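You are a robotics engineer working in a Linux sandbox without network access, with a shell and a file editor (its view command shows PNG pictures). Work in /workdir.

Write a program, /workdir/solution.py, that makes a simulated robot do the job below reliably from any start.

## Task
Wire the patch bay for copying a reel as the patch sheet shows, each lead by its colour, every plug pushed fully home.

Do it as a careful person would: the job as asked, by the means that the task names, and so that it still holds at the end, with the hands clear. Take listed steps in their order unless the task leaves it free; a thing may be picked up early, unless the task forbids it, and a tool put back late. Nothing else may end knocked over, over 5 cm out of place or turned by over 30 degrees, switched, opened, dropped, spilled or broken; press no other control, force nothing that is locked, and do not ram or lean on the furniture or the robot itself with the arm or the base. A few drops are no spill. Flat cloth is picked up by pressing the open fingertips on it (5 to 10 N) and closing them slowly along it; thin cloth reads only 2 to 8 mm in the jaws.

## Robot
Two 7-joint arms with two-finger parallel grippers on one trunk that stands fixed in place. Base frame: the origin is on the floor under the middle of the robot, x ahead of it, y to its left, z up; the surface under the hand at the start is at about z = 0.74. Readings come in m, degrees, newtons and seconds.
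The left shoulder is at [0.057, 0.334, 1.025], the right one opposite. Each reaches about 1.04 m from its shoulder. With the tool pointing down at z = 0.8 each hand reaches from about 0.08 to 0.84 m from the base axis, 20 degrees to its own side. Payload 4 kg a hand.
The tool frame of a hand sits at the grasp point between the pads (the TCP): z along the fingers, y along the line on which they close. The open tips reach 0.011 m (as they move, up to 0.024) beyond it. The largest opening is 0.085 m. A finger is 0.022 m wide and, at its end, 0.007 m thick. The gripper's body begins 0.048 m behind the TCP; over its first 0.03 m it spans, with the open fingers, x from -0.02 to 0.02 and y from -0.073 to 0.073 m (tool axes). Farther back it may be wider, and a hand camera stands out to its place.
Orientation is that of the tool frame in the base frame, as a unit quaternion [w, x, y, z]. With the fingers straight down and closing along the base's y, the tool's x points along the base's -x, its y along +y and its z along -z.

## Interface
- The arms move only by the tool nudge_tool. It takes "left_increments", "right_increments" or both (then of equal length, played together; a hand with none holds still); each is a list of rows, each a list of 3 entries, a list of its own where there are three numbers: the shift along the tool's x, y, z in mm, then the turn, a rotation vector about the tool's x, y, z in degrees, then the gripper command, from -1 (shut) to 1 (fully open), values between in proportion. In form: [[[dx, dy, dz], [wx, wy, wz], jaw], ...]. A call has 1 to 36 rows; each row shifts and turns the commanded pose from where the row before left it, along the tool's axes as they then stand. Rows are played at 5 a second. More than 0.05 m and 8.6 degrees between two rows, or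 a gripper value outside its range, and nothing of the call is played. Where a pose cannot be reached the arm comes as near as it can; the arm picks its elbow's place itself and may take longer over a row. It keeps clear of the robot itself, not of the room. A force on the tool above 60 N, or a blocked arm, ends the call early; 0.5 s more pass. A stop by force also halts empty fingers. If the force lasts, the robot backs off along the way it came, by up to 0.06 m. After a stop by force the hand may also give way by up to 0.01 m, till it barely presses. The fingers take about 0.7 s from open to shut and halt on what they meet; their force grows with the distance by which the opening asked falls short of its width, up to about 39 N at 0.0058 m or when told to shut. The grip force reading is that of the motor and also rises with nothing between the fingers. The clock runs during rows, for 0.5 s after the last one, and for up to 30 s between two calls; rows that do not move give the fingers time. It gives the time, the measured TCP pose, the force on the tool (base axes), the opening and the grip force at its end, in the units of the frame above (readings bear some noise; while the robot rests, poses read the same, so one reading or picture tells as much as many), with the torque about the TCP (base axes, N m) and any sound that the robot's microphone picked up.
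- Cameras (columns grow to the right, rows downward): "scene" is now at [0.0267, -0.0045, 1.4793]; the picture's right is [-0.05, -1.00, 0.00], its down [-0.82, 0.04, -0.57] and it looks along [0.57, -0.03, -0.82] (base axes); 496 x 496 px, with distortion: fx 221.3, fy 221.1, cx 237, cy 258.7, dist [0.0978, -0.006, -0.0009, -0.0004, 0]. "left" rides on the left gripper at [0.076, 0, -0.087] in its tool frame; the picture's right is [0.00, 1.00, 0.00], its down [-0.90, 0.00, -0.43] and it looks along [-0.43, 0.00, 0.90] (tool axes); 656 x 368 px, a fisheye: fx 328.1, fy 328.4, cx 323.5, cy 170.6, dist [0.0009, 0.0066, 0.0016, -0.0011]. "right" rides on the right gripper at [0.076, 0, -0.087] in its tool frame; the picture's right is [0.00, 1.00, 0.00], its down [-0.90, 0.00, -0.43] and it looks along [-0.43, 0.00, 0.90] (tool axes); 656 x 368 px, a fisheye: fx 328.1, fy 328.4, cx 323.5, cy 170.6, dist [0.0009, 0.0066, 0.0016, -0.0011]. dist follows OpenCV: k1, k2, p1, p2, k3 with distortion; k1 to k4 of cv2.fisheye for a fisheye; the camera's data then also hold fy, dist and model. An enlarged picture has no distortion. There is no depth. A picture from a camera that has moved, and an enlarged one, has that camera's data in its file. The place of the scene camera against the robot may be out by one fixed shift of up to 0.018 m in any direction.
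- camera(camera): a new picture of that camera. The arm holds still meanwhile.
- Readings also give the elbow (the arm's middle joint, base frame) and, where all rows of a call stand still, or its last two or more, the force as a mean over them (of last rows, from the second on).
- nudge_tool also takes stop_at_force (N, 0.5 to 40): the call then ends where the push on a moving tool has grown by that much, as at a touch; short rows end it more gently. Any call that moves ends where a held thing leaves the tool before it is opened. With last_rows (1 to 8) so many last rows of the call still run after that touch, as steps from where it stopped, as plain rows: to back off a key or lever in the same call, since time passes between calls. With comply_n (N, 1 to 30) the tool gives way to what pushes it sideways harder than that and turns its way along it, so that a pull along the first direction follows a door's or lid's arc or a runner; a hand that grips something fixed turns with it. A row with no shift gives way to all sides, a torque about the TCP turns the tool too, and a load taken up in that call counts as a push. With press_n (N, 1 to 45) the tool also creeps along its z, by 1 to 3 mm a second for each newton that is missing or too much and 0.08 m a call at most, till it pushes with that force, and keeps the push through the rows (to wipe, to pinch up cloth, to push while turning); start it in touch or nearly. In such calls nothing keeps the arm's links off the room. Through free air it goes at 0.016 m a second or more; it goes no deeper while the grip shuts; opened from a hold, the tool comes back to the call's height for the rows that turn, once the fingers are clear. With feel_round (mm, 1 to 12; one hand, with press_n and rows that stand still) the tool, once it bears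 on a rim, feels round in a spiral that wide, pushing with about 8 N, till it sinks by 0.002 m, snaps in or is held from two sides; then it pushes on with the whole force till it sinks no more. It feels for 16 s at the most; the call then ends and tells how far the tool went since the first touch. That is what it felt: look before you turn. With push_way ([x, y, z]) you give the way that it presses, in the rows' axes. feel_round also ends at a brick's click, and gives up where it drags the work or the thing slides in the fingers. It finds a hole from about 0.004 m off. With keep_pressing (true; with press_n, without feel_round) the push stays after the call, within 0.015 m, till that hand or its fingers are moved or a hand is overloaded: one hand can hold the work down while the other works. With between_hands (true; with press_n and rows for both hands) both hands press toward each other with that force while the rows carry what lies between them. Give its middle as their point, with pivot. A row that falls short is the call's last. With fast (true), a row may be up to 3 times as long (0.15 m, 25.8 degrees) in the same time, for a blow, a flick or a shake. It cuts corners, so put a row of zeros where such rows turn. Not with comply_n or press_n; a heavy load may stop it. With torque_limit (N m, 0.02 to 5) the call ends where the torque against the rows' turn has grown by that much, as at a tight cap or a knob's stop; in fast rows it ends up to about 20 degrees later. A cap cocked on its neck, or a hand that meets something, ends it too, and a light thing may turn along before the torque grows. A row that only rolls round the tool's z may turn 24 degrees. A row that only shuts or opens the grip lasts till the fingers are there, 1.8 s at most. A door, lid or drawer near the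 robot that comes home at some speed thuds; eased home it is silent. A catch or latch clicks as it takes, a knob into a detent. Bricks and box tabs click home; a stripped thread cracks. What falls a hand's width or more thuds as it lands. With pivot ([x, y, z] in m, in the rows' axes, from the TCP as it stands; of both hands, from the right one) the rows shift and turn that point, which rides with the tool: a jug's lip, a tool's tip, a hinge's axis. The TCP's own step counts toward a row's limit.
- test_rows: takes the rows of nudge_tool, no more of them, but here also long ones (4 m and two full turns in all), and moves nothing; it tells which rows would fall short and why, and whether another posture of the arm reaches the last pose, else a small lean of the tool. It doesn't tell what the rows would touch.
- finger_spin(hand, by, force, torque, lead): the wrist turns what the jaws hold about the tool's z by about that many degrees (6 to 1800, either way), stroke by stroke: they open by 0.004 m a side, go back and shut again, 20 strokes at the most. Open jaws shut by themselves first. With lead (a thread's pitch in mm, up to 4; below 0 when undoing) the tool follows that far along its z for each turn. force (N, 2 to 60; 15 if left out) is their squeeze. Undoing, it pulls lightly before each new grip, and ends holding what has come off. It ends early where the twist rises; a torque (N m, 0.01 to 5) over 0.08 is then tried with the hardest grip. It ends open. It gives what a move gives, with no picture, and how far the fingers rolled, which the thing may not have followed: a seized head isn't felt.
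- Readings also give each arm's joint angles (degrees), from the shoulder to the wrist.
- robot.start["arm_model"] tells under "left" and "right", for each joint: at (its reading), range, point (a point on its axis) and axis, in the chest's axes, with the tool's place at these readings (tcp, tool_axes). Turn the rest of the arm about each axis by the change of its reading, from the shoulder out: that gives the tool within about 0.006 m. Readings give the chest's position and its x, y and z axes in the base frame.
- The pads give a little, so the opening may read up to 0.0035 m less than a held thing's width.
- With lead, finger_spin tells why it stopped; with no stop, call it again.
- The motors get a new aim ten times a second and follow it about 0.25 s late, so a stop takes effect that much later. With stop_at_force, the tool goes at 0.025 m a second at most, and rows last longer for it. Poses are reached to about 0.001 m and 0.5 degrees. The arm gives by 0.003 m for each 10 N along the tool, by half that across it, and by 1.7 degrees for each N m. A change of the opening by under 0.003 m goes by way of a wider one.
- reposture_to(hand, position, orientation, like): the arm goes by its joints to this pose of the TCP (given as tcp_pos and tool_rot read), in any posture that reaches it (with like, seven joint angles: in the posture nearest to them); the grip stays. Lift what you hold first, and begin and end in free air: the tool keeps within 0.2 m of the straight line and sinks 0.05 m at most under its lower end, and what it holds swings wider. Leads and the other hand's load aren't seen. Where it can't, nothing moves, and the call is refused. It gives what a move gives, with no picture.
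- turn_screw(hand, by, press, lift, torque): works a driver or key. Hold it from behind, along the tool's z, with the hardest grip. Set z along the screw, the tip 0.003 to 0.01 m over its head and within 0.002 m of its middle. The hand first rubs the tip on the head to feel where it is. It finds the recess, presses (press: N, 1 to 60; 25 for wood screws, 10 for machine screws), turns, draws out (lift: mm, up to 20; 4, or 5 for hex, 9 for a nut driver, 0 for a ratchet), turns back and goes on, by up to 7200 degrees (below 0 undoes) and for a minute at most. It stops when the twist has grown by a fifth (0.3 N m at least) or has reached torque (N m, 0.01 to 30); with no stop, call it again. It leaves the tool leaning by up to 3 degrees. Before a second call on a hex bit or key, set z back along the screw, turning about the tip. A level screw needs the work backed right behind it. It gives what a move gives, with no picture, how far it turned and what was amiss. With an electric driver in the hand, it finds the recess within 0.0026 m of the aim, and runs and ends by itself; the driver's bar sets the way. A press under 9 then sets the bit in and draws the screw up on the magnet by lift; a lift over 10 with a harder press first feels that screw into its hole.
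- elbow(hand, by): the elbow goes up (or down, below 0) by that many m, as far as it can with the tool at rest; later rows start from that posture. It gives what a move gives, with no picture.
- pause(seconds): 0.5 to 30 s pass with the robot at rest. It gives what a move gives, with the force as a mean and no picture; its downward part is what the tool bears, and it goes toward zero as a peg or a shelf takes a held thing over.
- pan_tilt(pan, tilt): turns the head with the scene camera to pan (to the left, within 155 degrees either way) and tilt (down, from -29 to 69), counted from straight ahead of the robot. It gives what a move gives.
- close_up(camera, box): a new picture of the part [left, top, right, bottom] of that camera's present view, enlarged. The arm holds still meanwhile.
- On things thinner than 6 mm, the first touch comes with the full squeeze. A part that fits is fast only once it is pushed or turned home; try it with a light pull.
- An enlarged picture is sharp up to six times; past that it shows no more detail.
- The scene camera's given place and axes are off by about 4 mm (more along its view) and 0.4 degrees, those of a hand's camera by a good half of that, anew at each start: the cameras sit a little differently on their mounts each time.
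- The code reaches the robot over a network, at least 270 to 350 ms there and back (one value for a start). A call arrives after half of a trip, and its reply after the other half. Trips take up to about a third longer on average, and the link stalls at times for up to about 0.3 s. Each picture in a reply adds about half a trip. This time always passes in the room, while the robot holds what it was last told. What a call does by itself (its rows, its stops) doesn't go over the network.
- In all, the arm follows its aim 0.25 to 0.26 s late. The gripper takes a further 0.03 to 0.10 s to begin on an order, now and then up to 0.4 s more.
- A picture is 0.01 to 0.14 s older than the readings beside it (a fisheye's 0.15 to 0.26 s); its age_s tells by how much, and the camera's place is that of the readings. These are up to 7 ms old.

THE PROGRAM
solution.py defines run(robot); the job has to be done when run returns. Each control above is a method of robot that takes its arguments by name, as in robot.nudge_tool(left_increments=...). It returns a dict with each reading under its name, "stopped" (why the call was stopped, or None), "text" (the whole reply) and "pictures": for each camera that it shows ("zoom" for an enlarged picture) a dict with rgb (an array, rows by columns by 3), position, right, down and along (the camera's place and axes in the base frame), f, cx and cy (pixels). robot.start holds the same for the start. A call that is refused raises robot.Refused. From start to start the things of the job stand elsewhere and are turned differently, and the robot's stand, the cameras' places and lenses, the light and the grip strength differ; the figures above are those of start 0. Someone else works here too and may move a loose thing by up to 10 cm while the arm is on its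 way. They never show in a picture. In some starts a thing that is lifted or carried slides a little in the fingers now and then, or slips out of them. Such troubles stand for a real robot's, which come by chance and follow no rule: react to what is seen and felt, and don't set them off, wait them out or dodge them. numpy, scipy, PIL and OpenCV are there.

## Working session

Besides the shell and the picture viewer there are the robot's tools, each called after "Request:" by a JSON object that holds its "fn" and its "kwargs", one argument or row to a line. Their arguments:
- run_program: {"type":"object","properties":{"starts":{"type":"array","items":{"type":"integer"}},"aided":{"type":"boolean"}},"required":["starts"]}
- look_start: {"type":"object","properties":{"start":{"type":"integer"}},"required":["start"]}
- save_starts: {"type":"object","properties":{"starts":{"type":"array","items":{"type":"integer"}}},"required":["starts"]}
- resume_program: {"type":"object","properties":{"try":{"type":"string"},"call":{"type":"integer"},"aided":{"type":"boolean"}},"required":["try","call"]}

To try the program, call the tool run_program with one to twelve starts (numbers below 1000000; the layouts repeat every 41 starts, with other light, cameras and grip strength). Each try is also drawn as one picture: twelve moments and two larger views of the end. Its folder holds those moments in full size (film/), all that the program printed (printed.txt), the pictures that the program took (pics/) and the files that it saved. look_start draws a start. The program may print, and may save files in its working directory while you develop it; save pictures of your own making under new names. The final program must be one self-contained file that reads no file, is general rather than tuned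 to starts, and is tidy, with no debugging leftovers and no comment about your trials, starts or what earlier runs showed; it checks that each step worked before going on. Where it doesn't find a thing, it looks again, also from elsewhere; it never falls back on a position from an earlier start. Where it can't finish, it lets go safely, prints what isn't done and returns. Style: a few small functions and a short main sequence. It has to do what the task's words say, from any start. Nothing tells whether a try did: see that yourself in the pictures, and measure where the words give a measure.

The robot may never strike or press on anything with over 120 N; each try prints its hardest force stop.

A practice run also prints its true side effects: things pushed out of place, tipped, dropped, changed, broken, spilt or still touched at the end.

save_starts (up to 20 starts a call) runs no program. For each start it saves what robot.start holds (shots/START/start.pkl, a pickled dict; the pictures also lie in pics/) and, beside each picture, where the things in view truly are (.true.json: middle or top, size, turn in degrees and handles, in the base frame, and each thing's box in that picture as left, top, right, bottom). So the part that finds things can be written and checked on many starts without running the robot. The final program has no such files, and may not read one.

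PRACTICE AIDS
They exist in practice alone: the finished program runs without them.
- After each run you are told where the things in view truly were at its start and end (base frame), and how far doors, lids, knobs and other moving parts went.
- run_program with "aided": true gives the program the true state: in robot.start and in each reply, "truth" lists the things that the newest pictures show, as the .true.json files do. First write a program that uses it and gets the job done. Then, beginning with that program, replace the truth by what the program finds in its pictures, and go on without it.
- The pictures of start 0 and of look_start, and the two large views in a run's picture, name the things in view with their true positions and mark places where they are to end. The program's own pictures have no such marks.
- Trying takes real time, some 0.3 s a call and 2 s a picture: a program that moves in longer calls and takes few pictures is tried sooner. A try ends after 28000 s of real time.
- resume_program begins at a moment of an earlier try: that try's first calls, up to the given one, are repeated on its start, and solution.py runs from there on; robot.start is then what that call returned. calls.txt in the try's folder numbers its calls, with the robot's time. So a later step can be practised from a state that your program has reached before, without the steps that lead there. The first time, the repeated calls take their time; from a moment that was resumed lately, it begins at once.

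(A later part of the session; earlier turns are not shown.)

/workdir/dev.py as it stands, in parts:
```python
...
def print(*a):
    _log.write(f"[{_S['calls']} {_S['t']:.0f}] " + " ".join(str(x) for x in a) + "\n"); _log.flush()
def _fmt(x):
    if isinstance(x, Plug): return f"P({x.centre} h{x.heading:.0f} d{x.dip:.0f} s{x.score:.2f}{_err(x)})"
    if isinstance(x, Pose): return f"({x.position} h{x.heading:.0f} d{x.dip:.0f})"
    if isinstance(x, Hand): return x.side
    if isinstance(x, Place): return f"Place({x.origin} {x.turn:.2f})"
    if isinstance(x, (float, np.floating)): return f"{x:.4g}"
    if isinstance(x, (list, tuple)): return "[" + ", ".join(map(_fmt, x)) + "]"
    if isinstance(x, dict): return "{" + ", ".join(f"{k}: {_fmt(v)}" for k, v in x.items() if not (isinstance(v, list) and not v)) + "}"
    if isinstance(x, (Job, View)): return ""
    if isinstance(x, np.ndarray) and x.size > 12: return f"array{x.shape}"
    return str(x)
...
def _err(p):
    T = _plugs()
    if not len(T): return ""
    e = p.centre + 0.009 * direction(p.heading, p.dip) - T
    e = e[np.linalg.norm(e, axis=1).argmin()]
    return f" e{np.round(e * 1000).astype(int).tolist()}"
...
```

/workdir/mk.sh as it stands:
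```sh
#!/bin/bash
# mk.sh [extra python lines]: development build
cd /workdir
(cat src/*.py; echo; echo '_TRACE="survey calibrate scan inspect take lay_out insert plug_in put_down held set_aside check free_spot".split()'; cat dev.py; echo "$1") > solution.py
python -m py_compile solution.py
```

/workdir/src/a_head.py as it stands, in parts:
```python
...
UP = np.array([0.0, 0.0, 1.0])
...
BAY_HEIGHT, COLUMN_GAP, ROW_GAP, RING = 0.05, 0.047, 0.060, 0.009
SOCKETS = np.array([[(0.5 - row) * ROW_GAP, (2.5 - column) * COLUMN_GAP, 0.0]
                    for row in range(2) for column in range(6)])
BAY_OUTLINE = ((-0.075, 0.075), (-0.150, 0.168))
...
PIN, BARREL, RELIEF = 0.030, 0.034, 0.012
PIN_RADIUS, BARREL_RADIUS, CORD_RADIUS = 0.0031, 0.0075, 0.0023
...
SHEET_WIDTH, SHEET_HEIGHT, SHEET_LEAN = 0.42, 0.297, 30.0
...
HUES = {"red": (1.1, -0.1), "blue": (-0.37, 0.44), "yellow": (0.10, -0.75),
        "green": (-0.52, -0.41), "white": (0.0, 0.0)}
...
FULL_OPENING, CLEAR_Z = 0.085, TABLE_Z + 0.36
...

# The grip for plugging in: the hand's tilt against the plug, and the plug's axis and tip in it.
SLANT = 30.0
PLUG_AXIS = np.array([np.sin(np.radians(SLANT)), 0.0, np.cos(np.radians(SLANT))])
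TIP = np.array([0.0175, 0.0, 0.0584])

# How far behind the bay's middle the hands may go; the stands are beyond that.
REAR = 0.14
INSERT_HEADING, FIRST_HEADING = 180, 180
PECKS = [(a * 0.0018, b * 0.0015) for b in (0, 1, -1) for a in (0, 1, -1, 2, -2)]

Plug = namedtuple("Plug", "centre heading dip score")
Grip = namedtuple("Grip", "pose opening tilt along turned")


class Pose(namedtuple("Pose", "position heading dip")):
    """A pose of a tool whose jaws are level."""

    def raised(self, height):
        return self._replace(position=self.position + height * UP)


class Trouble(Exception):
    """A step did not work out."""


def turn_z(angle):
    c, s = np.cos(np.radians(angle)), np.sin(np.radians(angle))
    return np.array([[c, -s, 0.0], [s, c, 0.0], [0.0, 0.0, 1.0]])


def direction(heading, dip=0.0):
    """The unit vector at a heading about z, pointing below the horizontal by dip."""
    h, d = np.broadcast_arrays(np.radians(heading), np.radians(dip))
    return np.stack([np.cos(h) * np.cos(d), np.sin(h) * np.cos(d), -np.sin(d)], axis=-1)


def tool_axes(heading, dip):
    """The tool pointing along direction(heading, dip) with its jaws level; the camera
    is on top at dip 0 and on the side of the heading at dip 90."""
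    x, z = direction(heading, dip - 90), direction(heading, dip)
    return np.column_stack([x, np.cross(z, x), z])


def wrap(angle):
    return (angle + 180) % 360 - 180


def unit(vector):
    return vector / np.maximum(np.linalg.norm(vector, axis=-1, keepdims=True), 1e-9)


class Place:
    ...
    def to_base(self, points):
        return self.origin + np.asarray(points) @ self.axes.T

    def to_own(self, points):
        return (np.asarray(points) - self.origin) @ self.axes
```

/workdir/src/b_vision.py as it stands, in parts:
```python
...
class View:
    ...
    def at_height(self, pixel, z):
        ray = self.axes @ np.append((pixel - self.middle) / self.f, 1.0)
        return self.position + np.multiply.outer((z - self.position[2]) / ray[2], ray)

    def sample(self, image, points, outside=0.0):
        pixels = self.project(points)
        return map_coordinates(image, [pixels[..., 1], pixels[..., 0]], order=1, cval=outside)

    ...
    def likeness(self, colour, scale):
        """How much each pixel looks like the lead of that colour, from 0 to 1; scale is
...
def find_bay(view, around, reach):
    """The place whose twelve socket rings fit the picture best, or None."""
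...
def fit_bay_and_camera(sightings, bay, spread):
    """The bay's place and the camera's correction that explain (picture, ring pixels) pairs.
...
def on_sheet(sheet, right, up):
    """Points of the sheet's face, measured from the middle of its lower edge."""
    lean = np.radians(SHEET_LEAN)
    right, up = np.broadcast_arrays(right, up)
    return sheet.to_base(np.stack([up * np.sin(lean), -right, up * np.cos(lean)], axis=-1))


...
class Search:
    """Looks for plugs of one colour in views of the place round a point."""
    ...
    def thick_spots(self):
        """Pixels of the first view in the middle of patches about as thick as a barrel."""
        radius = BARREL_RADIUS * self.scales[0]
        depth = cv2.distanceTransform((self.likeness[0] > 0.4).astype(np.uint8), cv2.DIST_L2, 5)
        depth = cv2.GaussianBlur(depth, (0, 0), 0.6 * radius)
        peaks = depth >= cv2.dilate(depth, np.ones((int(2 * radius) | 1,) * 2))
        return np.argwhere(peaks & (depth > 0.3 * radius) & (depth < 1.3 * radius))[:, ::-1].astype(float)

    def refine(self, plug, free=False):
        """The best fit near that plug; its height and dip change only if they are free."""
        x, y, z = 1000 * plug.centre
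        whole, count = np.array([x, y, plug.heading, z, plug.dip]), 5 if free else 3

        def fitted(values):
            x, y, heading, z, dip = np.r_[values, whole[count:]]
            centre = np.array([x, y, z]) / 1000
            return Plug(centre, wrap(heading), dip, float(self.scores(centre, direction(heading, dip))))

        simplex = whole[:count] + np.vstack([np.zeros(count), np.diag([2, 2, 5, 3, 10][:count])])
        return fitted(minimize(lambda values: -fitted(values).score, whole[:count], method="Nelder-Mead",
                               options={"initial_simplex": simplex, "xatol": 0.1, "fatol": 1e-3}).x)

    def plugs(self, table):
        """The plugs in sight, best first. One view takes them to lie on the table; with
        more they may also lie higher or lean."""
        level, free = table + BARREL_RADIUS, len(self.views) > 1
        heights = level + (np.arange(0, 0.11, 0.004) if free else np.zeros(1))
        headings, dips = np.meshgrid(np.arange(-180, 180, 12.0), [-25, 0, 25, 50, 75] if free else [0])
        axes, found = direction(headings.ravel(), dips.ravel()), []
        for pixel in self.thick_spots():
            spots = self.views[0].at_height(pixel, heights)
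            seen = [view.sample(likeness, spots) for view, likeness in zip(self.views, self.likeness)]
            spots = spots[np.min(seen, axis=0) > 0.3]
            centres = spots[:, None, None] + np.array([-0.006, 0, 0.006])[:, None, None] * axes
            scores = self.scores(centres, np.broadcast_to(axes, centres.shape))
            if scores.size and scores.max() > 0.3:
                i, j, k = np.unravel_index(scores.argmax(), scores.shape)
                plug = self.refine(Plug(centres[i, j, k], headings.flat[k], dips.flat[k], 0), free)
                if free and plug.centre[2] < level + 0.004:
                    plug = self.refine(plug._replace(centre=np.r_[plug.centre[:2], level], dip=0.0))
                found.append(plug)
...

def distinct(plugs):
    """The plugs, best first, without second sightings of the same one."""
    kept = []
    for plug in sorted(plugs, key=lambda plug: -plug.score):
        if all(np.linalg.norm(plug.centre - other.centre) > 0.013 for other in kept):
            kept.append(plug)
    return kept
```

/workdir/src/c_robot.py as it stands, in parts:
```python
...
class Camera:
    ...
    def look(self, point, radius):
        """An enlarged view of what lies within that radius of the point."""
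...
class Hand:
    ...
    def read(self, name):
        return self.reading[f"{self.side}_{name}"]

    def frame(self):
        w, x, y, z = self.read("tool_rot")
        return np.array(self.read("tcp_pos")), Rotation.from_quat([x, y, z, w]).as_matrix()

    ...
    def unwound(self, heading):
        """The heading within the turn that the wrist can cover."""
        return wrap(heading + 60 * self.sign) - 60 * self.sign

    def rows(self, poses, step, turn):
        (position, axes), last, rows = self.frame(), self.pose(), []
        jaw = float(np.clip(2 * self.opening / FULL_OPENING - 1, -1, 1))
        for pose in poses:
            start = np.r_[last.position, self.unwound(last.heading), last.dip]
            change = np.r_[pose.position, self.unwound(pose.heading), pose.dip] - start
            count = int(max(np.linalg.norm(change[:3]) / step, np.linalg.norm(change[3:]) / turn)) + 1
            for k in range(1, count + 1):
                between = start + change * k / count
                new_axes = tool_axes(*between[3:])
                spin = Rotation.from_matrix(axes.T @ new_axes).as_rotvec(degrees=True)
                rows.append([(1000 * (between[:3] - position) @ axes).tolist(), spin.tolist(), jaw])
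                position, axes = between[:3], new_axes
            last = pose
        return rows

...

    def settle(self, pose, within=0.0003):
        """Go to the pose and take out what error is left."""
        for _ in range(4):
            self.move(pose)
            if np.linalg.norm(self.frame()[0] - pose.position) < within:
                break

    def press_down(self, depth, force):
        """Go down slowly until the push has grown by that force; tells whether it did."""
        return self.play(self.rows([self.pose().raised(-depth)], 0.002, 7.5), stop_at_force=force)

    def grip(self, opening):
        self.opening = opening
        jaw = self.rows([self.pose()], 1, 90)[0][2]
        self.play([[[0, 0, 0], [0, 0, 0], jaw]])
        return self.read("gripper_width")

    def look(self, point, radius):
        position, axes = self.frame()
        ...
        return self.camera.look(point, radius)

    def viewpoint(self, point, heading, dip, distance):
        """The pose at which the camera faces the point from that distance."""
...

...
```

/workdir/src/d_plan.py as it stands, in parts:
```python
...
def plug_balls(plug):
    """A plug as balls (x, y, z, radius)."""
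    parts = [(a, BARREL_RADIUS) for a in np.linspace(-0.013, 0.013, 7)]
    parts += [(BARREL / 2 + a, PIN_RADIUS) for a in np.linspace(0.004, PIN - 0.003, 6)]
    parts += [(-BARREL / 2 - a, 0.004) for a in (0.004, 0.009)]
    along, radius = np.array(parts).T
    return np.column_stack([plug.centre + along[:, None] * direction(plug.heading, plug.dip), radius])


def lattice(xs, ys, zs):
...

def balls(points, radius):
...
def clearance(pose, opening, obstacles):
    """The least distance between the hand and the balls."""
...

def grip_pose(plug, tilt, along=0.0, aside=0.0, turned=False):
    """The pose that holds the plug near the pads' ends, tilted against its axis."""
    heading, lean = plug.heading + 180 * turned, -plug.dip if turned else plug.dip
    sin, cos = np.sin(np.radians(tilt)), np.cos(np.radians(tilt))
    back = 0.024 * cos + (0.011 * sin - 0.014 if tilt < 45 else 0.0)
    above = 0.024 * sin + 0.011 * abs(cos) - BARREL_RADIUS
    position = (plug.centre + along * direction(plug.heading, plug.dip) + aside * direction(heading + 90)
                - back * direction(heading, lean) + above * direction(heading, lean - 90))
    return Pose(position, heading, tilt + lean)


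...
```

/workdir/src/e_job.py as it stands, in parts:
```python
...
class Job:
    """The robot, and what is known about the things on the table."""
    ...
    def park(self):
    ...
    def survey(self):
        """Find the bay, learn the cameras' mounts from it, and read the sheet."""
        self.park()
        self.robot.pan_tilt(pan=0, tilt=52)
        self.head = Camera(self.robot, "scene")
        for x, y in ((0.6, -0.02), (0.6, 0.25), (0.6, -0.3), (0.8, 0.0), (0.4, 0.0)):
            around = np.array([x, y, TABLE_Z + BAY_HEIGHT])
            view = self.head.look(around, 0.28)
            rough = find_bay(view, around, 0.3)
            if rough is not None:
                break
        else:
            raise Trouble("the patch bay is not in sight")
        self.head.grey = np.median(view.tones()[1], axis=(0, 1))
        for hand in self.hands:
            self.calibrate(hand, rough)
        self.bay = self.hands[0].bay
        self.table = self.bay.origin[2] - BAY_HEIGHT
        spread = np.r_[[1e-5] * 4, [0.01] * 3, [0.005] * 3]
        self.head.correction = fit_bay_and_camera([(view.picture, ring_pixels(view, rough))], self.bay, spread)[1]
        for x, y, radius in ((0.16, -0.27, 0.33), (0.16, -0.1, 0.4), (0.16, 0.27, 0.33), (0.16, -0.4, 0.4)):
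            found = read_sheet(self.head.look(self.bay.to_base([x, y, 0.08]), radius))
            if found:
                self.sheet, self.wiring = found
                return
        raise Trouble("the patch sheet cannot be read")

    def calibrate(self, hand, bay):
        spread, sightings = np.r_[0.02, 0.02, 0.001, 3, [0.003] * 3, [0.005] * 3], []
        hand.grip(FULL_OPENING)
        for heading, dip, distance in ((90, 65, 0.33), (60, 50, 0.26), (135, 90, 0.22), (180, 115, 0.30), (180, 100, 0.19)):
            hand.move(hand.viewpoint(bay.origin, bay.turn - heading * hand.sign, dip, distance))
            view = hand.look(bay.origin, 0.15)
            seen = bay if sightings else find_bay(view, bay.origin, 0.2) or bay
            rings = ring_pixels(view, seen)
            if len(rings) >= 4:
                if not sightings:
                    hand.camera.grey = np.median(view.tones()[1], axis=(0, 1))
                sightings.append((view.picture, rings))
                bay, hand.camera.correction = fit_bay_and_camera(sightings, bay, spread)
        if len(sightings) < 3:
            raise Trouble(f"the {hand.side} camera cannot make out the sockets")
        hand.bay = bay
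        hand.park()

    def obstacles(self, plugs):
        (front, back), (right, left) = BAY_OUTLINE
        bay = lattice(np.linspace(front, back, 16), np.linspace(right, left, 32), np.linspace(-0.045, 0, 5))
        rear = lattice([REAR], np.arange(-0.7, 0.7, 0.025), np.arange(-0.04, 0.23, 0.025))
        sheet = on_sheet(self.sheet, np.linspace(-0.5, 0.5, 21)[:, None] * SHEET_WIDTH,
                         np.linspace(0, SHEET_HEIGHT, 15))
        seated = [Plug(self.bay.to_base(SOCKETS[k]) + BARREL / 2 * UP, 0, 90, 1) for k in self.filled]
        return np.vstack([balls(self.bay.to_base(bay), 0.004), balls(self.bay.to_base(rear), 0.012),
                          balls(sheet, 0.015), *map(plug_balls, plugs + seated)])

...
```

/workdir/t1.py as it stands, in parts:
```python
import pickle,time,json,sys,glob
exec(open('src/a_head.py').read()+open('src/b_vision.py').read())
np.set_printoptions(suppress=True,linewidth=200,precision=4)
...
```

View /workdir/v/a.png

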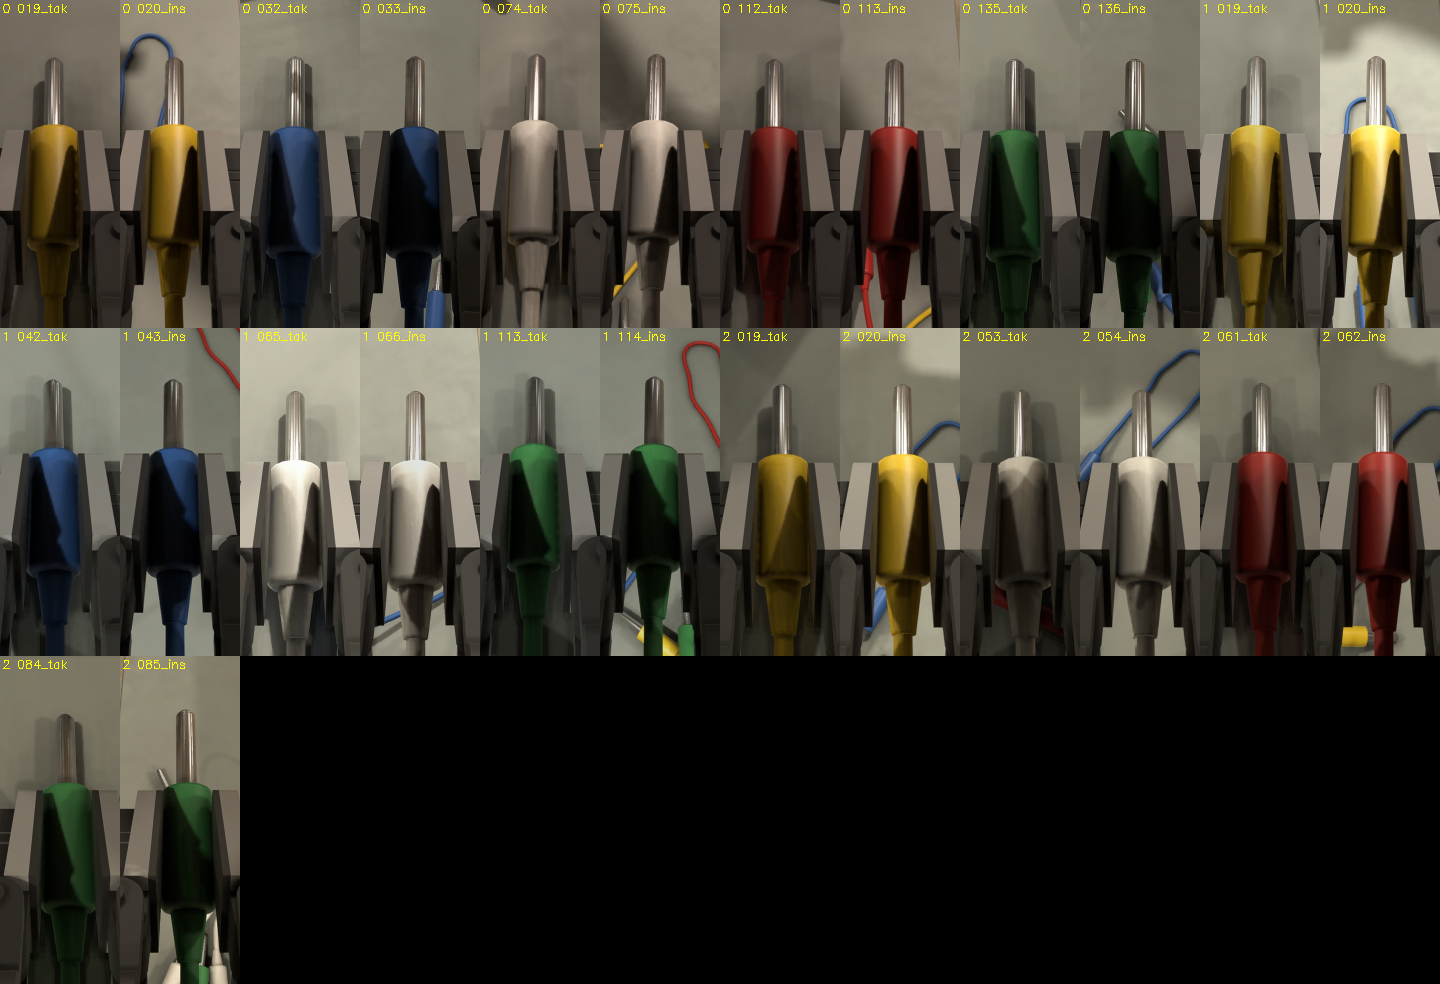

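```bash
cd /workdir && python - <<'E'
s=open('src/a_head.py').read()
a=s.index('# The grip for plugging');b=s.index('class Pose')
s=s[:a]+'''# The grip for plugging in: the hand's tilt against the plug, and the plug's axis and tip in it.
SLANT = 30.0
PLUG_AXIS = np.array([np.sin(np.radians(SLANT)), 0.0, np.cos(np.radians(SLANT))])
TIP = np.array([0.0175, 0.0, 0.0584])

# How far behind the bay's middle the hands may go; the stands are beyond that.
REAR = 0.14
PECKS = [(a * 0.0018, b * 0.0015) for b in (0, 1, -1) for a in (0, 1, -1, 2, -2, 3, -3)]

Grip = namedtuple("Grip", "plug pose opening tilt along turned")


class Plug(namedtuple("Plug", "centre axis score")):
    """The middle of a plug's barrel, the way its pin points, and how well it was seen."""

    @property
    def heading(self):
        return np.degrees(np.arctan2(self.axis[1], self.axis[0]))

    def dip(self, heading):
        return np.degrees(np.arctan2(-self.axis[2], self.axis @ direction(heading)))


'''+s[b:]
s=s.replace('''    def raised(self, height):
        return self._replace(position=self.position + height * UP)
''','''    def shifted(self, shift):
        return self._replace(position=self.position + shift)

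    def raised(self, height):
        return self.shifted(height * UP)

    def withdrawn(self, distance):
        return self.shifted(-distance * direction(self.heading, self.dip))
''')
open('src/a_head.py','w').write(s)

s=open('src/b_vision.py').read()
a=s.index('    def refine(self');b=s.index('def distinct')
s=s[:a]+'''    def refine(self, plug, free=False):
        """The best fit near that plug; its height and dip change only if they are free."""
        side = direction(plug.heading + 90)
        changes = np.zeros((5, 6))
        changes[[0, 1, 3], [0, 1, 2]] = 0.002
        changes[[2, 4], 3:] = 0.1 * side, 0.15 * np.cross(plug.axis, side)
        changes = changes[:5 if free else 3]

        def changed(amounts):
            centre, axis = np.split(np.r_[plug.centre, plug.axis] + amounts @ changes, 2)
            return Plug(centre, unit(axis), float(self.scores(centre, unit(axis))))

        simplex = np.vstack([np.zeros(len(changes)), np.eye(len(changes))])
        return changed(minimize(lambda amounts: -changed(amounts).score, simplex[0], method="Nelder-Mead",
                                options={"initial_simplex": simplex, "xatol": 0.02, "fatol": 1e-4}).x)

    def plugs(self, heights, dips):
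        """The plugs in sight at about those heights and dips, best first."""
        axes, found = direction(*np.meshgrid(np.arange(-180, 180, 12.0), dips)).reshape(-1, 3), []
        for pixel in self.thick_spots():
            spots = self.views[0].at_height(pixel, np.array(heights))
            seen = [view.sample(likeness, spots) for view, likeness in zip(self.views, self.likeness)]
            spots = spots[np.min(seen, axis=0) > 0.3]
            centres = spots[:, None, None] + np.array([-0.006, 0, 0.006])[:, None, None] * axes
            scores = self.scores(centres, np.broadcast_to(axes, centres.shape))
            if scores.size and scores.max() > 0.3:
                i, j, k = np.unravel_index(scores.argmax(), scores.shape)
                found.append(self.refine(Plug(centres[i, j, k], axes[k], 0), free=len(heights) > 1))
        return distinct([plug for plug in found if plug.score > 0.55])


'''+s[b:]
open('src/b_vision.py','w').write(s)

s=open('src/c_robot.py').read()
a=s.index('    def rows(self');b=s.index('    def settle(self')
s=s[:a]+'''    def jaw(self):
        return float(np.clip(2 * self.opening / FULL_OPENING - 1, -1, 1))

    def legs(self, poses):
        """The way through these poses as (start, change) pairs of x, y, z, heading and dip."""
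        stations = [np.r_[p.position, self.unwound(p.heading), p.dip] for p in (self.pose(), *poses)]
        return list(zip(stations, np.diff(stations, axis=0)))

    def counts(self, poses, step, turn=7.5):
        """How many rows each leg of the way takes."""
        return [int(max(np.linalg.norm(change[:3]) / step, np.linalg.norm(change[3:]) / turn)) + 1
                for _, change in self.legs(poses)]

    def rows(self, poses, counts):
        (position, axes), rows = self.frame(), []
        for (start, change), count in zip(self.legs(poses), counts):
            for between in start + np.arange(1, count + 1)[:, None] / count * change:
                new_axes = tool_axes(*between[3:])
                spin = Rotation.from_matrix(axes.T @ new_axes).as_rotvec(degrees=True)
                rows.append([(1000 * (between[:3] - position) @ axes).tolist(), spin.tolist(), self.jaw()])
                position, axes = between[:3], new_axes
        return rows

    def play(self, rows, **stops):
        return play({self: rows}, **stops)

    def move(self, *poses, step=0.04):
        move({self: poses}, step)

    def reaches(self, *poses):
        rows = self.rows(poses, self.counts(poses, 0.2, 40))
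        return "short" not in self.robot.test_rows(**{f"{self.side}_increments": rows})["text"]

'''+s[b:]
s=s.replace('''        return self.play(self.rows([self.pose().raised(-depth)], 0.002, 7.5), stop_at_force=force)''','''        poses = [self.pose().raised(-depth)]
        return self.play(self.rows(poses, self.counts(poses, 0.002)), stop_at_force=force)''')
s=s.replace('''        jaw = self.rows([self.pose()], 1, 90)[0][2]
        self.play([[[0, 0, 0], [0, 0, 0], jaw]])''','''        self.play([[[0, 0, 0], [0, 0, 0], self.jaw()]])''')
s=s.replace('''        jaw = self.rows([self.pose()], 1, 90)[0][2]
        self.play([[(1000 * lift @ axes / count).tolist(), [0, 0, 0], jaw]] * count)''','''        self.play([[(1000 * lift @ axes / count).tolist(), [0, 0, 0], self.jaw()]] * count)''')
s+='''

def play(rows, **stops):
    """Play {hand: rows} together; tells whether they were stopped."""
    leader = next(iter(rows))
    for first in range(0, len(rows[leader]), 36):
        reading = leader.robot.nudge_tool(**{f"{hand.side}_increments": rows[hand][first:first + 36]
                                             for hand in rows}, **stops)
        for hand in rows:
            hand.reading, hand.parked = reading, False
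        if reading["stopped"]:
            return True
    return False


def move(ways, step=0.04):
    """Take each hand of {hand: poses} through free air by way of its poses, in step."""
    counts = np.max([hand.counts(poses, step) for hand, poses in ways.items()], axis=0)
    stopped = play({hand: hand.rows(poses, counts) for hand, poses in ways.items()})
    for hand, poses in ways.items():
        if stopped or np.linalg.norm(hand.frame()[0] - poses[-1].position) > 0.015:
            raise Trouble(f"the {hand.side} hand did not get where it was sent")
'''
open('src/c_robot.py','w').write(s)

s=open('src/d_plan.py').read()
s=s.replace('along[:, None] * direction(plug.heading, plug.dip)','along[:, None] * plug.axis')
a=s.index('def grip_pose')
s=s[:a]+'''def grip_pose(plug, heading, tilt, along=0.0):
    """The pose at that heading that holds the plug near the pads' ends, tilted against its axis."""
    lean = wrap(2 * plug.dip(heading)) / 2 if tilt > SLANT else plug.dip(heading)
    sin, cos = np.sin(np.radians(tilt)), np.cos(np.radians(tilt))
    back = 0.024 * cos + 0.011 * sin - 0.014
    above = 0.024 * sin + 0.011 * abs(cos) - BARREL_RADIUS
    offset = along * plug.axis - back * direction(heading, lean) + above * direction(heading, lean - 90)
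    return Pose(plug.centre + offset, heading, tilt + lean)


def grips(plug, obstacles, tilts, alongs=(0.0,), turned=False):
    """Grips that have room, best first."""
    obstacles = np.vstack([obstacles, plug_balls(plug)])
    obstacles = obstacles[np.linalg.norm(obstacles[:, :3] - plug.centre, axis=1) < 0.42]
    heading, found = plug.heading + 180 * turned, []
    for rank, (along, tilt) in enumerate(product(alongs, tilts)):
        options = []
        for opening, aside in ((0.034, 0), (0.028, 0), (0.028, 0.003), (0.028, -0.003), (0.021, 0),
                               (0.021, 0.001), (0.021, -0.001), (0.015, 0)):
            pose = grip_pose(plug, heading, tilt, along).shifted(aside * direction(heading + 90))
            options.append((min(clearance(pose, opening, obstacles), 0.008), opening, pose))
        room, opening, pose = max(options, key=lambda option: option[:2])
        if room > 0.001:
            found.append((min(room, 0.004) - 0.0001 * rank, Grip(plug, pose, opening, tilt, along, turned)))
    return [grip for _, grip in sorted(found, key=lambda pair: -pair[0])]
'''
open('src/d_plan.py','w').write(s)

s=open('src/e_job.py').read()
a=s.index('    def obstacles')
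s=s[:a]+'''    def seated(self, socket):
        return Plug(self.bay.to_base(SOCKETS[socket]) + BARREL / 2 * UP, -UP, 1.0)

    def obstacles(self, but=None):
        """What a hand has to keep clear of, as balls."""
        (front, back), (right, left) = BAY_OUTLINE
        bay = lattice(np.linspace(front, back, 16), np.linspace(right, left, 32), np.linspace(-0.045, 0, 5))
        rear = lattice([REAR + 0.005], np.arange(-0.7, 0.7, 0.025), np.arange(-0.04, 0.23, 0.025))
        sheet = on_sheet(self.sheet, np.linspace(-0.5, 0.5, 21)[:, None] * SHEET_WIDTH,
                         np.linspace(0, SHEET_HEIGHT, 15))
        loose = [plug for plugs in self.loose.values() for plug in plugs
                 if plug.score > 0.75 and np.linalg.norm(plug.centre - but.centre) > 0.01]
        return np.vstack([balls(self.bay.to_base(bay), 0.004), balls(self.bay.to_base(rear), 0.012),
                          balls(sheet, 0.015), *map(plug_balls, loose + [self.seated(k) for k in self.filled])])

    def is_loose(self, plug, colour):
        """Whether what the head's camera sees is neither a seated plug nor behind the bay."""
        ray = unit(plug.centre - self.head.position)
        seated = [self.seated(k).centre for k in self.filled if self.filled[k] == colour]
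        return (-0.3 < self.bay.to_own(plug.centre)[0] < REAR
                and all(np.linalg.norm(np.cross(p - plug.centre, ray)) > 0.014 for p in seated))

    def scan(self):
        """Note where the head's camera sees loose plugs and, in front of the bay, cords."""
        self.park()
        self.loose, self.cords = {colour: [] for colour in HUES}, {colour: [] for colour in HUES}
        strip = self.bay.to_base(lattice(np.arange(-0.24, -0.08, 0.003), np.arange(-0.35, 0.35, 0.003), [-0.047]))
        for y in (0.0, 0.33, -0.33):
            point = self.bay.to_base([-0.07, y, -BAY_HEIGHT])
            view = self.head.look(point, 0.22)
            for colour in HUES:
                search = Search([view], colour, point)
                plugs = [plug for plug in search.plugs([self.level], [0]) if self.is_loose(plug, colour)]
                self.loose[colour] = distinct(self.loose[colour] + plugs)
                self.cords[colour] += list(strip[view.sample(search.likeness[0], strip) > 0.6])
        return self.loose

    def inspect(self, hand, point):
        """Look at what lies round that point from two places, and note the plugs there."""
        views = []
        x, y, _ = self.bay.to_own(point)
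        hand.opening = FULL_OPENING
        for shift in (0.0, -0.09):
            below = self.bay.to_base([min(x + 0.03, REAR - 0.1) + shift, y, -BAY_HEIGHT])
            pose = hand.viewpoint(below, -90 * hand.sign, 65, 0.29)
            hand.move(*([pose.raised(0.1)] if hand.parked else []), pose)
            views.append(hand.look(point, 0.09))
        seen = {}
        for colour in HUES:
            search, seen[colour] = Search(views, colour, point), []
            for plug in search.plugs(self.level + np.arange(0, 0.11, 0.004), [-25, 0, 25, 50, 75]):
                if plug.centre[2] < self.level + 0.004:
                    plug = search.refine(Plug(np.r_[plug.centre[:2], self.level], direction(plug.heading), 0))
                if plug.score > 0.65 and all(np.linalg.norm(self.seated(k).centre - plug.centre) > 0.014
                                             for k in self.filled):
                    seen[colour].append(plug)
            afar = [plug for plug in self.loose[colour] if np.linalg.norm(plug.centre - point) > 0.06]
            self.loose[colour] = distinct(seen[colour] + afar)
        return seen

    def choose_grip(self, hand, plugs):
        """The hand's best grip on one of the plugs: at the slant if there is room, else from above."""
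        plugs = sorted(plugs, key=lambda plug: plug.centre[0])
        around = [self.obstacles(but=plug) for plug in plugs]
        for alongs, turned in ((None, False), ([0.0], False), ([0.0], True),
                               ([-0.01, 0.01, 0.032], False), ([-0.01, 0.01, 0.032], True)):
            for plug, obstacles in zip(plugs, around):
                if alongs is None:
                    lies_well = plug.axis[2] == 0 and abs(wrap(plug.heading + 90 * hand.sign)) < 80
                    options = grips(plug, obstacles, [SLANT]) if lies_well else []
                else:
                    lean = plug.dip(plug.heading) * (-1 if turned else 1)
                    tilts = [np.clip(dip - lean, 50, 130) for dip in (80, 60, 100)]
                    options = grips(plug, obstacles, tilts, alongs, turned)
                for grip in options[:4]:
                    if hand.reaches(grip.pose.raised(0.12), grip.pose):
                        return grip
        return None

    def fetch(self, colour, hands):
        """Take up a plug of that colour at the slant for plugging in; gives the hand."""
        rough = self.scan()[colour][:2 - list(self.filled.values()).count(colour)]
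        if not rough:
            raise Trouble(f"no loose {colour} plug is in sight")
        hand = hands or self.hands[int(rough[0].centre[1] < self.bay.origin[1])]
        if not hands and abs(self.bay.to_own(rough[0].centre)[1]) < 0.2:
            hand = self.hands[int(rough[0].axis[1] > 0)]
        point = rough[0].centre
        for _ in range(3):
            grip = self.choose_grip(hand, self.inspect(hand, point)[colour][:2])
            if grip is None:
                raise Trouble(f"there is no way to grip the {colour} plug")
            self.take(hand, grip, colour)
            if grip.tilt == SLANT:
                return hand
            spot = self.put_down(hand, grip, colour)
            if not grip.turned:
                self.regrip(hand, grip, spot, colour)
                return hand
            hand.grip(0.034)
            hand.move(hand.pose().raised(0.12))
            point = spot.centre
        raise Trouble(f"the {colour} plug does not stay where it is put")

    def take(self, hand, grip, colour):
        hand.opening = grip.opening
        hand.move(grip.pose.raised(0.12), grip.pose.raised(0.045))
        now = Search([hand.look(grip.plug.centre, 0.05)], colour, grip.plug.centre).refine(grip.plug)
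        print("  relook", round(now.score, 2), 1000 * (now.centre - grip.plug.centre))
        if now.score < 0.5 or np.linalg.norm(now.centre - grip.plug.centre) > 0.008:
            raise Trouble(f"the {colour} plug has moved")
        hand.settle(grip.pose.raised(0.012), 0.0006)
        hand.press_down(0.015 if grip.plug.axis[2] == 0 else 0.013, 3)
        self.close(hand, colour, 0.004 if grip.along > BARREL / 2 else 0.012)

    def close(self, hand, colour, least=0.012):
        width = hand.grip(0.0)
        self.held(hand)
        if not least < width < 0.0165:
            raise Trouble(f"the {colour} plug is not in the jaws")

    def held(self, hand):
        position, axes = hand.frame()
        hand.look(position + axes @ (TIP - 0.038 * PLUG_AXIS), 0.045)

    def free_spot(self, hand, colour):
        """Where in front of the bay the held plug is best put down."""
        anchors = [self.seated(k).centre for k in self.filled if self.filled[k] == colour]
        clutter = np.array([p for other in HUES if other != colour for p in self.cords[other]] + [np.zeros(3)])
        options = []
        for x, y in product((-0.165, -0.19), np.arange(-0.24, 0.25, 0.02)):
            spot = Plug(self.bay.to_base([x, y, BARREL_RADIUS - BAY_HEIGHT]),
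                        direction(self.bay.turn - 90 * hand.sign), 1.0)
            line = spot.centre + np.linspace(-0.06, 0.05, 12)[:, None] * spot.axis
            room = min(np.linalg.norm(line[:, None] - clutter, axis=2).min(), 0.04)
            far = np.linalg.norm(anchors[0] - line[0]) if anchors else 0.3 * np.linalg.norm(hand.frame()[0] - line[0])
            options.append((far - 3 * room, spot))
        return min(options, key=lambda option: option[0])[1]

    def put_down(self, hand, grip, colour):
        """Lay the held plug along the bay's front, where it can be gripped at the slant."""
        spot = self.free_spot(hand, colour)
        down = grip_pose(spot, spot.heading + 180 * grip.turned, grip.tilt, grip.along)
        up = hand.pose().raised(0.05)
        out = up._replace(position=np.r_[down.position[0], up.position[1:]])
        hand.move(up, out, down.raised(0.05), down.raised(0.015), step=0.03)
        hand.press_down(0.018, 3)
        return spot

    def regrip(self, hand, grip, spot, colour):
        """Tilt the hand to the slant with the plug lying loose between the pads, and grip again."""
        hand.grip(0.019)
        hand.move(*[grip_pose(spot, spot.heading, tilt).raised(0.003) for tilt in np.linspace(grip.tilt, SLANT, 5)])
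        now = Search([hand.look(spot.centre, 0.045)], colour, spot.centre).refine(spot)
        print("  relook", round(now.score, 2), 1000 * (now.centre - spot.centre))
        hand.settle(grip_pose(spot, spot.heading, SLANT).raised(0.003), 0.0006)
        hand.press_down(0.006, 3)
        self.close(hand, colour)

    def hang(self, holder):
        """Lift the lead until its other plug hangs in front of the bay; gives about where."""
        point = self.bay.to_base([-0.17, 0.0, 0.04])
        heading, up = self.bay.turn - 85 * holder.sign, holder.pose().raised(0.08)
        over = Pose(point + 0.05 * direction(heading) + 0.41 * UP, heading, 0.0)
        holder.move(up, over._replace(position=np.r_[over.position[0], up.position[1], over.position[2]]), step=0.04)
        holder.move(over, step=0.025)
        return point

    def catch(self, hand, point, colour):
        """Grip the hanging plug at the slant."""
        hand.opening, views = FULL_OPENING, []
        for turn, distance in ((150, 0.27), (205, 0.22)):
            pose = hand.viewpoint(point, self.bay.turn - turn * hand.sign, SLANT + 90, distance)
            hand.move(*([pose.raised(0.1)] if hand.parked else []), pose)
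            views.append(hand.look(point, 0.08))
        plugs = Search(views, colour, point).plugs(point[2] + np.arange(-0.06, 0.07, 0.003), [90, 75, 60])
        print("  hanging", _fmt(plugs), point)
        if not plugs:
            raise Trouble(f"the hanging {colour} plug is not in sight")
        plug = plugs[0]
        pose = grip_pose(plug, self.bay.turn - 180 * hand.sign, SLANT)
        hand.opening = 0.04
        hand.move(pose.shifted(0.05 * direction(pose.heading)), pose.shifted(0.02 * direction(pose.heading)))
        hand.settle(pose)
        now = Search([hand.look(plug.centre, 0.045)], colour, plug.centre).refine(plug)
        print("  relook", _fmt(now), 1000 * (now.centre - plug.centre))
        self.close(hand, colour)

    def upright(self, hand, socket):
        """The pose in which the hand best holds the pin's tip at the socket's mouth."""
        seated = [plug_balls(self.seated(k)) for k in self.filled]
        cords = [balls(self.seated(k).centre + 0.04 * UP, 0.003) for k in self.filled]
        obstacles = np.vstack(seated + cords + [np.zeros((1, 4))])
        mouth, options = hand.bay.to_base(SOCKETS[socket]), []
        for turn in range(135, 230, 10):
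            heading = self.bay.turn - turn * hand.sign
            pose = Pose(mouth - tool_axes(heading, SLANT + 90) @ TIP, heading, SLANT + 90)
            room = min(clearance(pose.raised(-PIN), 0.024, obstacles), 0.01)
            options.append((room - abs(turn - 180) / 20000, pose))
        for _, pose in sorted(options, key=lambda option: -option[0]):
            if hand.reaches(pose.raised(0.13), pose.raised(-PIN), pose.withdrawn(0.1)):
                return pose
        raise Trouble(f"the {hand.side} hand cannot reach socket {socket}")

    def insert(self, hand, mouth):
        """Push the plug, which is held over its socket, home; let go and draw back."""
        for offset in PECKS:
            hand.settle(mouth.raised(0.004).shifted(turn_z(mouth.heading) @ [*offset, 0]))
            hand.press_down(0.014, 9)
            depth = mouth.position[2] - hand.frame()[0][2]
            print("peck", offset, round(1000 * depth, 1), hand.read("force"))
            if depth > 0.005:
                break
            hand.move(hand.pose().raised(0.005))
            if offset == PECKS[0]:
                self.held(hand)
        else:
            raise Trouble("the pin does not find its socket")
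        hand.press_down(PIN - depth + 0.008, 22)
        print("home", round(1000 * (mouth.position[2] - hand.frame()[0][2]), 1), hand.read("force"), hand.reading.get("heard"))
        hand.grip(0.026)
        hand.move(hand.pose().withdrawn(0.12), step=0.025)
        hand.park()

    def plug_both(self, colour):
        """One hand lifts the lead by a plug, the other takes the hanging one; each then
        plugs in on its own side."""
        holder = self.fetch(colour, None)
        hand = self.hands[holder is self.hands[0]]
        first, second = sorted(self.wiring[colour], key=lambda k: (-hand.sign * SOCKETS[k][1], k))
        self.catch(hand, self.hang(holder), colour)
        mouth, here = self.upright(hand, first), hand.pose()
        way = [here.raised(mouth.position[2] + 0.13 - here.position[2]), mouth.raised(0.13), mouth.raised(0.02)]
        above = [-0.03, 0.06 * holder.sign, 0.27]
        move({hand: way, holder: [holder.pose()._replace(position=pose.position + above) for pose in way]}, 0.03)
        self.insert(hand, mouth)
        self.filled[first] = colour
        self.held(holder)
        mouth = self.upright(holder, second)
        holder.move(mouth.raised(0.1), mouth.raised(0.02), step=0.03)
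        self.insert(holder, mouth)
        self.filled[second] = colour

    def plug_last(self, colour):
        """Plug in the loose end of a lead whose other end is in."""
        socket, = set(self.wiring[colour]) - set(self.filled)
        hand = self.fetch(colour, self.hands[int(self.seated(socket).centre[1] < 0)])
        mouth = self.upright(hand, socket)
        up = hand.pose().raised(0.13)
        hand.move(up, mouth.raised(0.1), mouth.raised(0.02), step=0.03)
        self.insert(hand, mouth)
        self.filled[socket] = colour


def run(robot):
    job = Job(robot)
    job.survey()
    for colour in ("yellow", "blue", "red", "white", "green"):
        for _ in range(3):
            count = list(job.filled.values()).count(colour)
            try:
                if count < 2:
                    (job.plug_last if count else job.plug_both)(colour)
            except Trouble as trouble:
                print("Not done:", trouble)
                for hand in job.hands:
                    if hand.opening == 0:
                        hand.grip(0.03)
    job.scan()
    print("FILLED", len(job.filled))
'''
s=s.replace("self.table = self.bay.origin[2] - BAY_HEIGHT","self.level = self.bay.origin[2] - BAY_HEIGHT + BARREL_RADIUS")
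s=s.replace("0.02, 0.02, 0.001, 3,","0.02, 0.02, 0.0005, 3,")
s=s.replace('''            seen = bay if sightings else find_bay(view, bay.origin, 0.2) or bay
''','''            seen = bay if sightings else find_bay(view, bay.origin, 0.2) or bay
''')
s=s.replace('''                bay, hand.camera.correction = fit_bay_and_camera(sightings, bay, spread)
''','''                seen, hand.camera.correction = fit_bay_and_camera(sightings, bay, spread)
''').replace('''            seen = bay if sightings else''','''            seen = seen if sightings else''').replace("hand.bay = bay","hand.bay = seen")
open('src/e_job.py','w').write(s)
s=open('dev.py').read()
s=s.replace('''d{x.dip:.0f} s{x.score:.2f}{_err(x)})"''','''d{x.dip(x.heading):.0f} s{x.score:.2f}{_err(x)})"
    if isinstance(x, Grip): return f"G({_fmt(x.plug)} open {x.opening} tilt {x.tilt:.0f} along {x.along} turned {x.turned})"''')
s=s.replace("0.009 * direction(p.heading, p.dip)","0.009 * p.axis")
open('dev.py','w').write(s)
E
sed -i 's/_TRACE="[^"]*"/_TRACE="survey calibrate scan inspect take hang catch insert plug_both plug_last put_down regrip held upright check"/' mk.sh; ./mk.sh
```

```text
(no output)
```

Request:
{"fn": "run_program", "kwargs": {
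  "starts": [0,1,2,3],
  "aided": true
}}

```text
start 0: the program ran to its end; ended at 654 s after 371 calls; force stops 0; side effects: none; picture: runs/016_start0/film.png
truly, at the start (base frame, m): patch lead middle [0.495, 0.366, 0.743]; jack plug middle [0.473, 0.236, 0.747], turned 165.0 degrees; jack plug middle [0.517, 0.236, 0.747], turned 107.0 degrees; patch lead middle [0.424, -0.348, 0.743]; jack plug middle [0.415, -0.217, 0.747], turned 53.0 degrees; jack plug middle [0.459, -0.221, 0.747], turned 155.0 degrees; patch lead middle [0.359, 0.299, 0.743]; jack plug middle [0.372, 0.169, 0.747], turned 161.0 degrees; jack plug middle [0.415, 0.18, 0.747], turned 178.0 degrees; patch lead middle [0.512, -0.442, 0.743]; jack plug middle [0.485, -0.314, 0.747], turned 169.0 degrees; jack plug middle [0.529, -0.312, 0.747], turned 90.0 degrees; patch lead middle [0.627, 0.348, 0.743]; jack plug middle [0.582, 0.225, 0.747], turned 71.0 degrees; jack plug middle [0.625, 0.218, 0.747], turned 153.0 degrees; patch sheet middle [0.728, -0.297, 0.873], turned -102.0 degrees
truly, at the end (base frame, m): patch lead middle [0.318, 0.019, 0.741]; jack plug middle [0.383, -0.086, 0.756], turned -1.0 degrees; jack plug middle [0.41, -0.069, 0.75], turned 36.0 degrees; patch lead middle [0.593, 0.282, 0.747]; jack plug middle [0.499, 0.35, 0.748], turned -92.0 degrees; jack plug middle [0.447, 0.293, 0.748], turned -98.0 degrees; patch lead middle [0.376, -0.142, 0.754]; jack plug middle [0.519, -0.112, 0.798], turned -125.0 degrees; jack plug middle [0.337, -0.294, 0.748], turned -70.0 degrees; patch lead middle [0.288, 0.03, 0.737]; jack plug middle [0.414, 0.03, 0.748], turned 115.0 degrees; jack plug middle [0.416, 0.047, 0.748], turned 107.0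 degrees; patch lead middle [0.496, -0.01, 0.795]; jack plug middle [0.371, -0.024, 0.756], turned 35.0 degrees; jack plug middle [0.409, 0.1, 0.752], turned 18.0 degrees

start 1: the program ran to its end; ended at 684 s after 375 calls; force stops 0; side effects: dub plug red out on the floor; dub plug red in on the floor; dub plug yellow out on the floor; dub plug yellow in on the floor; picture: runs/016_start1/film.png
truly, at the start (base frame, m): patch lead middle [0.551, 0.414, 0.743]; jack plug middle [0.585, 0.287, 0.747], turned -170.0 degrees; jack plug middle [0.625, 0.305, 0.747], turned 138.0 degrees; patch lead middle [0.491, -0.157, 0.743]; jack plug middle [0.453, -0.031, 0.747], turned 66.0 degrees; jack plug middle [0.497, -0.026, 0.747], turned 168.0 degrees; patch lead middle [0.469, 0.414, 0.743]; jack plug middle [0.439, 0.286, 0.747], turned 150.0 degrees; jack plug middle [0.483, 0.284, 0.747], turned 152.0 degrees; patch lead middle [0.705, -0.305, 0.743]; jack plug middle [0.643, -0.191, 0.747], turned -169.0 degrees; jack plug middle [0.684, -0.175, 0.747], turned 151.0 degrees; patch lead middle [0.737, 0.419, 0.743]; jack plug middle [0.709, 0.291, 0.747], turned 79.0 degrees; jack plug middle [0.753, 0.289, 0.747], turned 161.0 degrees
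truly, at the end (base frame, m): patch lead middle [0.33, -0.625, 0.003]; jack plug middle [0.474, -0.63, 0.008], turned 96.0 degrees; jack plug middle [0.432, -0.562, 0.008], turned 109.0 degrees; patch lead middle [0.535, 0.014, 0.743]; jack plug middle [0.488, 0.129, 0.748], turned 11.0 degrees; jack plug middle [0.52, 0.149, 0.747], turned 39.0 degrees; patch lead middle [0.416, 0.236, 0.003]; jack plug middle [0.267, 0.311, 0.008], turned 70.0 degrees; jack plug middle [0.384, 0.068, 0.008], turned -9.0 degrees; patch lead middle [0.548, 0.005, 0.754]; jack plug middle [0.567, 0.14, 0.748], turned -178.0 degrees; jack plug middle [0.51, 0.125, 0.747], turned -175.0 degrees; patch lead middle [0.434, 0.089, 0.747]; jack plug middle [0.486, 0.01, 0.748], turned 78.0 degrees; jack plug middle [0.502, -0.038, 0.749], turned -95.0 degrees

start 2: the program ran to its end; ended at 700 s after 364 calls; force stops 0; side effects: dub plug red out on the floor; dub plug red in on the floor; dub plug yellow out on the floor; dub plug yellow in on the floor; picture: runs/016_start2/film.png
truly, at the start (base frame, m): patch lead middle [0.62, 0.391, 0.743]; jack plug middle [0.593, 0.262, 0.747], turned 163.0 degrees; jack plug middle [0.637, 0.26, 0.747], turned 105.0 degrees; patch lead middle [0.465, -0.268, 0.743]; jack plug middle [0.511, -0.146, 0.747], turned 29.0 degrees; jack plug middle [0.549, -0.168, 0.747], turned 130.0 degrees; patch lead middle [0.48, 0.221, 0.743]; jack plug middle [0.518, 0.096, 0.747], turned 172.0 degrees; jack plug middle [0.557, 0.115, 0.747], turned -172.0 degrees; patch lead middle [0.616, -0.444, 0.743]; jack plug middle [0.618, -0.313, 0.747], turned 156.0 degrees; jack plug middle [0.661, -0.321, 0.747], turned 77.0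 degrees; patch lead middle [0.718, 0.368, 0.743]; jack plug middle [0.696, 0.239, 0.747], turned 82.0 degrees; jack plug middle [0.74, 0.239, 0.747], turned 164.0 degrees; patch sheet middle [0.842, -0.269, 0.873], turned -99.0 degrees
truly, at the end (base frame, m): patch lead middle [0.359, 0.477, 0.006]; jack plug middle [0.373, 0.619, 0.008], turned -13.0 degrees; jack plug middle [0.429, 0.578, 0.008], turned 162.0 degrees; patch lead middle [0.542, -0.073, 0.745]; jack plug middle [0.573, 0.054, 0.748], turned -101.0 degrees; jack plug middle [0.488, 0.056, 0.748], turned 22.0 degrees; patch lead middle [0.266, 0.245, 0.003]; jack plug middle [0.258, 0.056, 0.008], turned -179.0 degrees; jack plug middle [0.407, 0.373, 0.008], turned -81.0 degrees; patch lead middle [0.45, -0.016, 0.767]; jack plug middle [0.551, 0.063, 0.759], turned 132.0 degrees; jack plug middle [0.542, 0.07, 0.749], turned 139.0 degrees; patch lead middle [0.424, 0.015, 0.744]; jack plug middle [0.54, 0.043, 0.748], turned 65.0 degrees; jack plug middle [0.529, 0.109, 0.748], turned 25.0 degrees

start 3: the program ran to its end; ended at 640 s after 352 calls; force stops 0; side effects: dub plug yellow in on the floor; dub plug white out on the floor; dub plug white in on the floor; picture: runs/016_start3/film.png
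truly, at the start (base frame, m): patch lead middle [0.473, 0.332, 0.743]; jack plug middle [0.471, 0.2, 0.747], turned 174.0 degrees; jack plug middle [0.515, 0.207, 0.747], turned 116.0 degrees; patch lead middle [0.389, -0.387, 0.743]; jack plug middle [0.403, -0.257, 0.747], turned 43.0 degrees; jack plug middle [0.446, -0.269, 0.747], turned 145.0 degrees; patch lead middle [0.368, 0.132, 0.743]; jack plug middle [0.407, 0.007, 0.747], turned 172.0 degrees; jack plug middle [0.446, 0.027, 0.747], turned -171.0 degrees; patch lead middle [0.554, -0.422, 0.743]; jack plug middle [0.514, -0.297, 0.747], turned 175.0 degrees; jack plug middle [0.557, -0.291, 0.747], turned 96.0 degrees; patch lead middle [0.604, 0.329, 0.743]; jack plug middle [0.595, 0.198, 0.747], turned 87.0 degrees; jack plug middle [0.638, 0.202, 0.747], turned 169.0 degrees; patch sheet middle [0.765, -0.247, 0.873], turned -89.0 degrees
truly, at the end (base frame, m): patch lead middle [0.308, -0.175, 0.737]; jack plug middle [0.401, -0.087, 0.748], turned -58.0 degrees; jack plug middle [0.379, -0.074, 0.749], turned -20.0 degrees; patch lead middle [0.406, 0.017, 0.761]; jack plug middle [0.504, 0.095, 0.8], turned 174.0 degrees; jack plug middle [0.442, 0.154, 0.748], turned 154.0 degrees; patch lead middle [0.282, -0.039, 0.025]; jack plug middle [0.169, 0.062, 0.054], turned -151.0 degrees; jack plug middle [0.358, 0.094, 0.008], turned 165.0 degrees; patch lead middle [0.619, 0.07, 0.83]; jack plug middle [0.615, -0.086, 0.798], turned 172.0 degrees; jack plug middle [0.525, 0.076, 0.798], turned 33.0 degrees; patch lead middle [0.316, -0.137, 0.013]; jack plug middle [0.203, -0.12, 0.058], turned 136.0 degrees; jack plug middle [0.196, -0.179, 0.008], turned 110.0 degrees
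```

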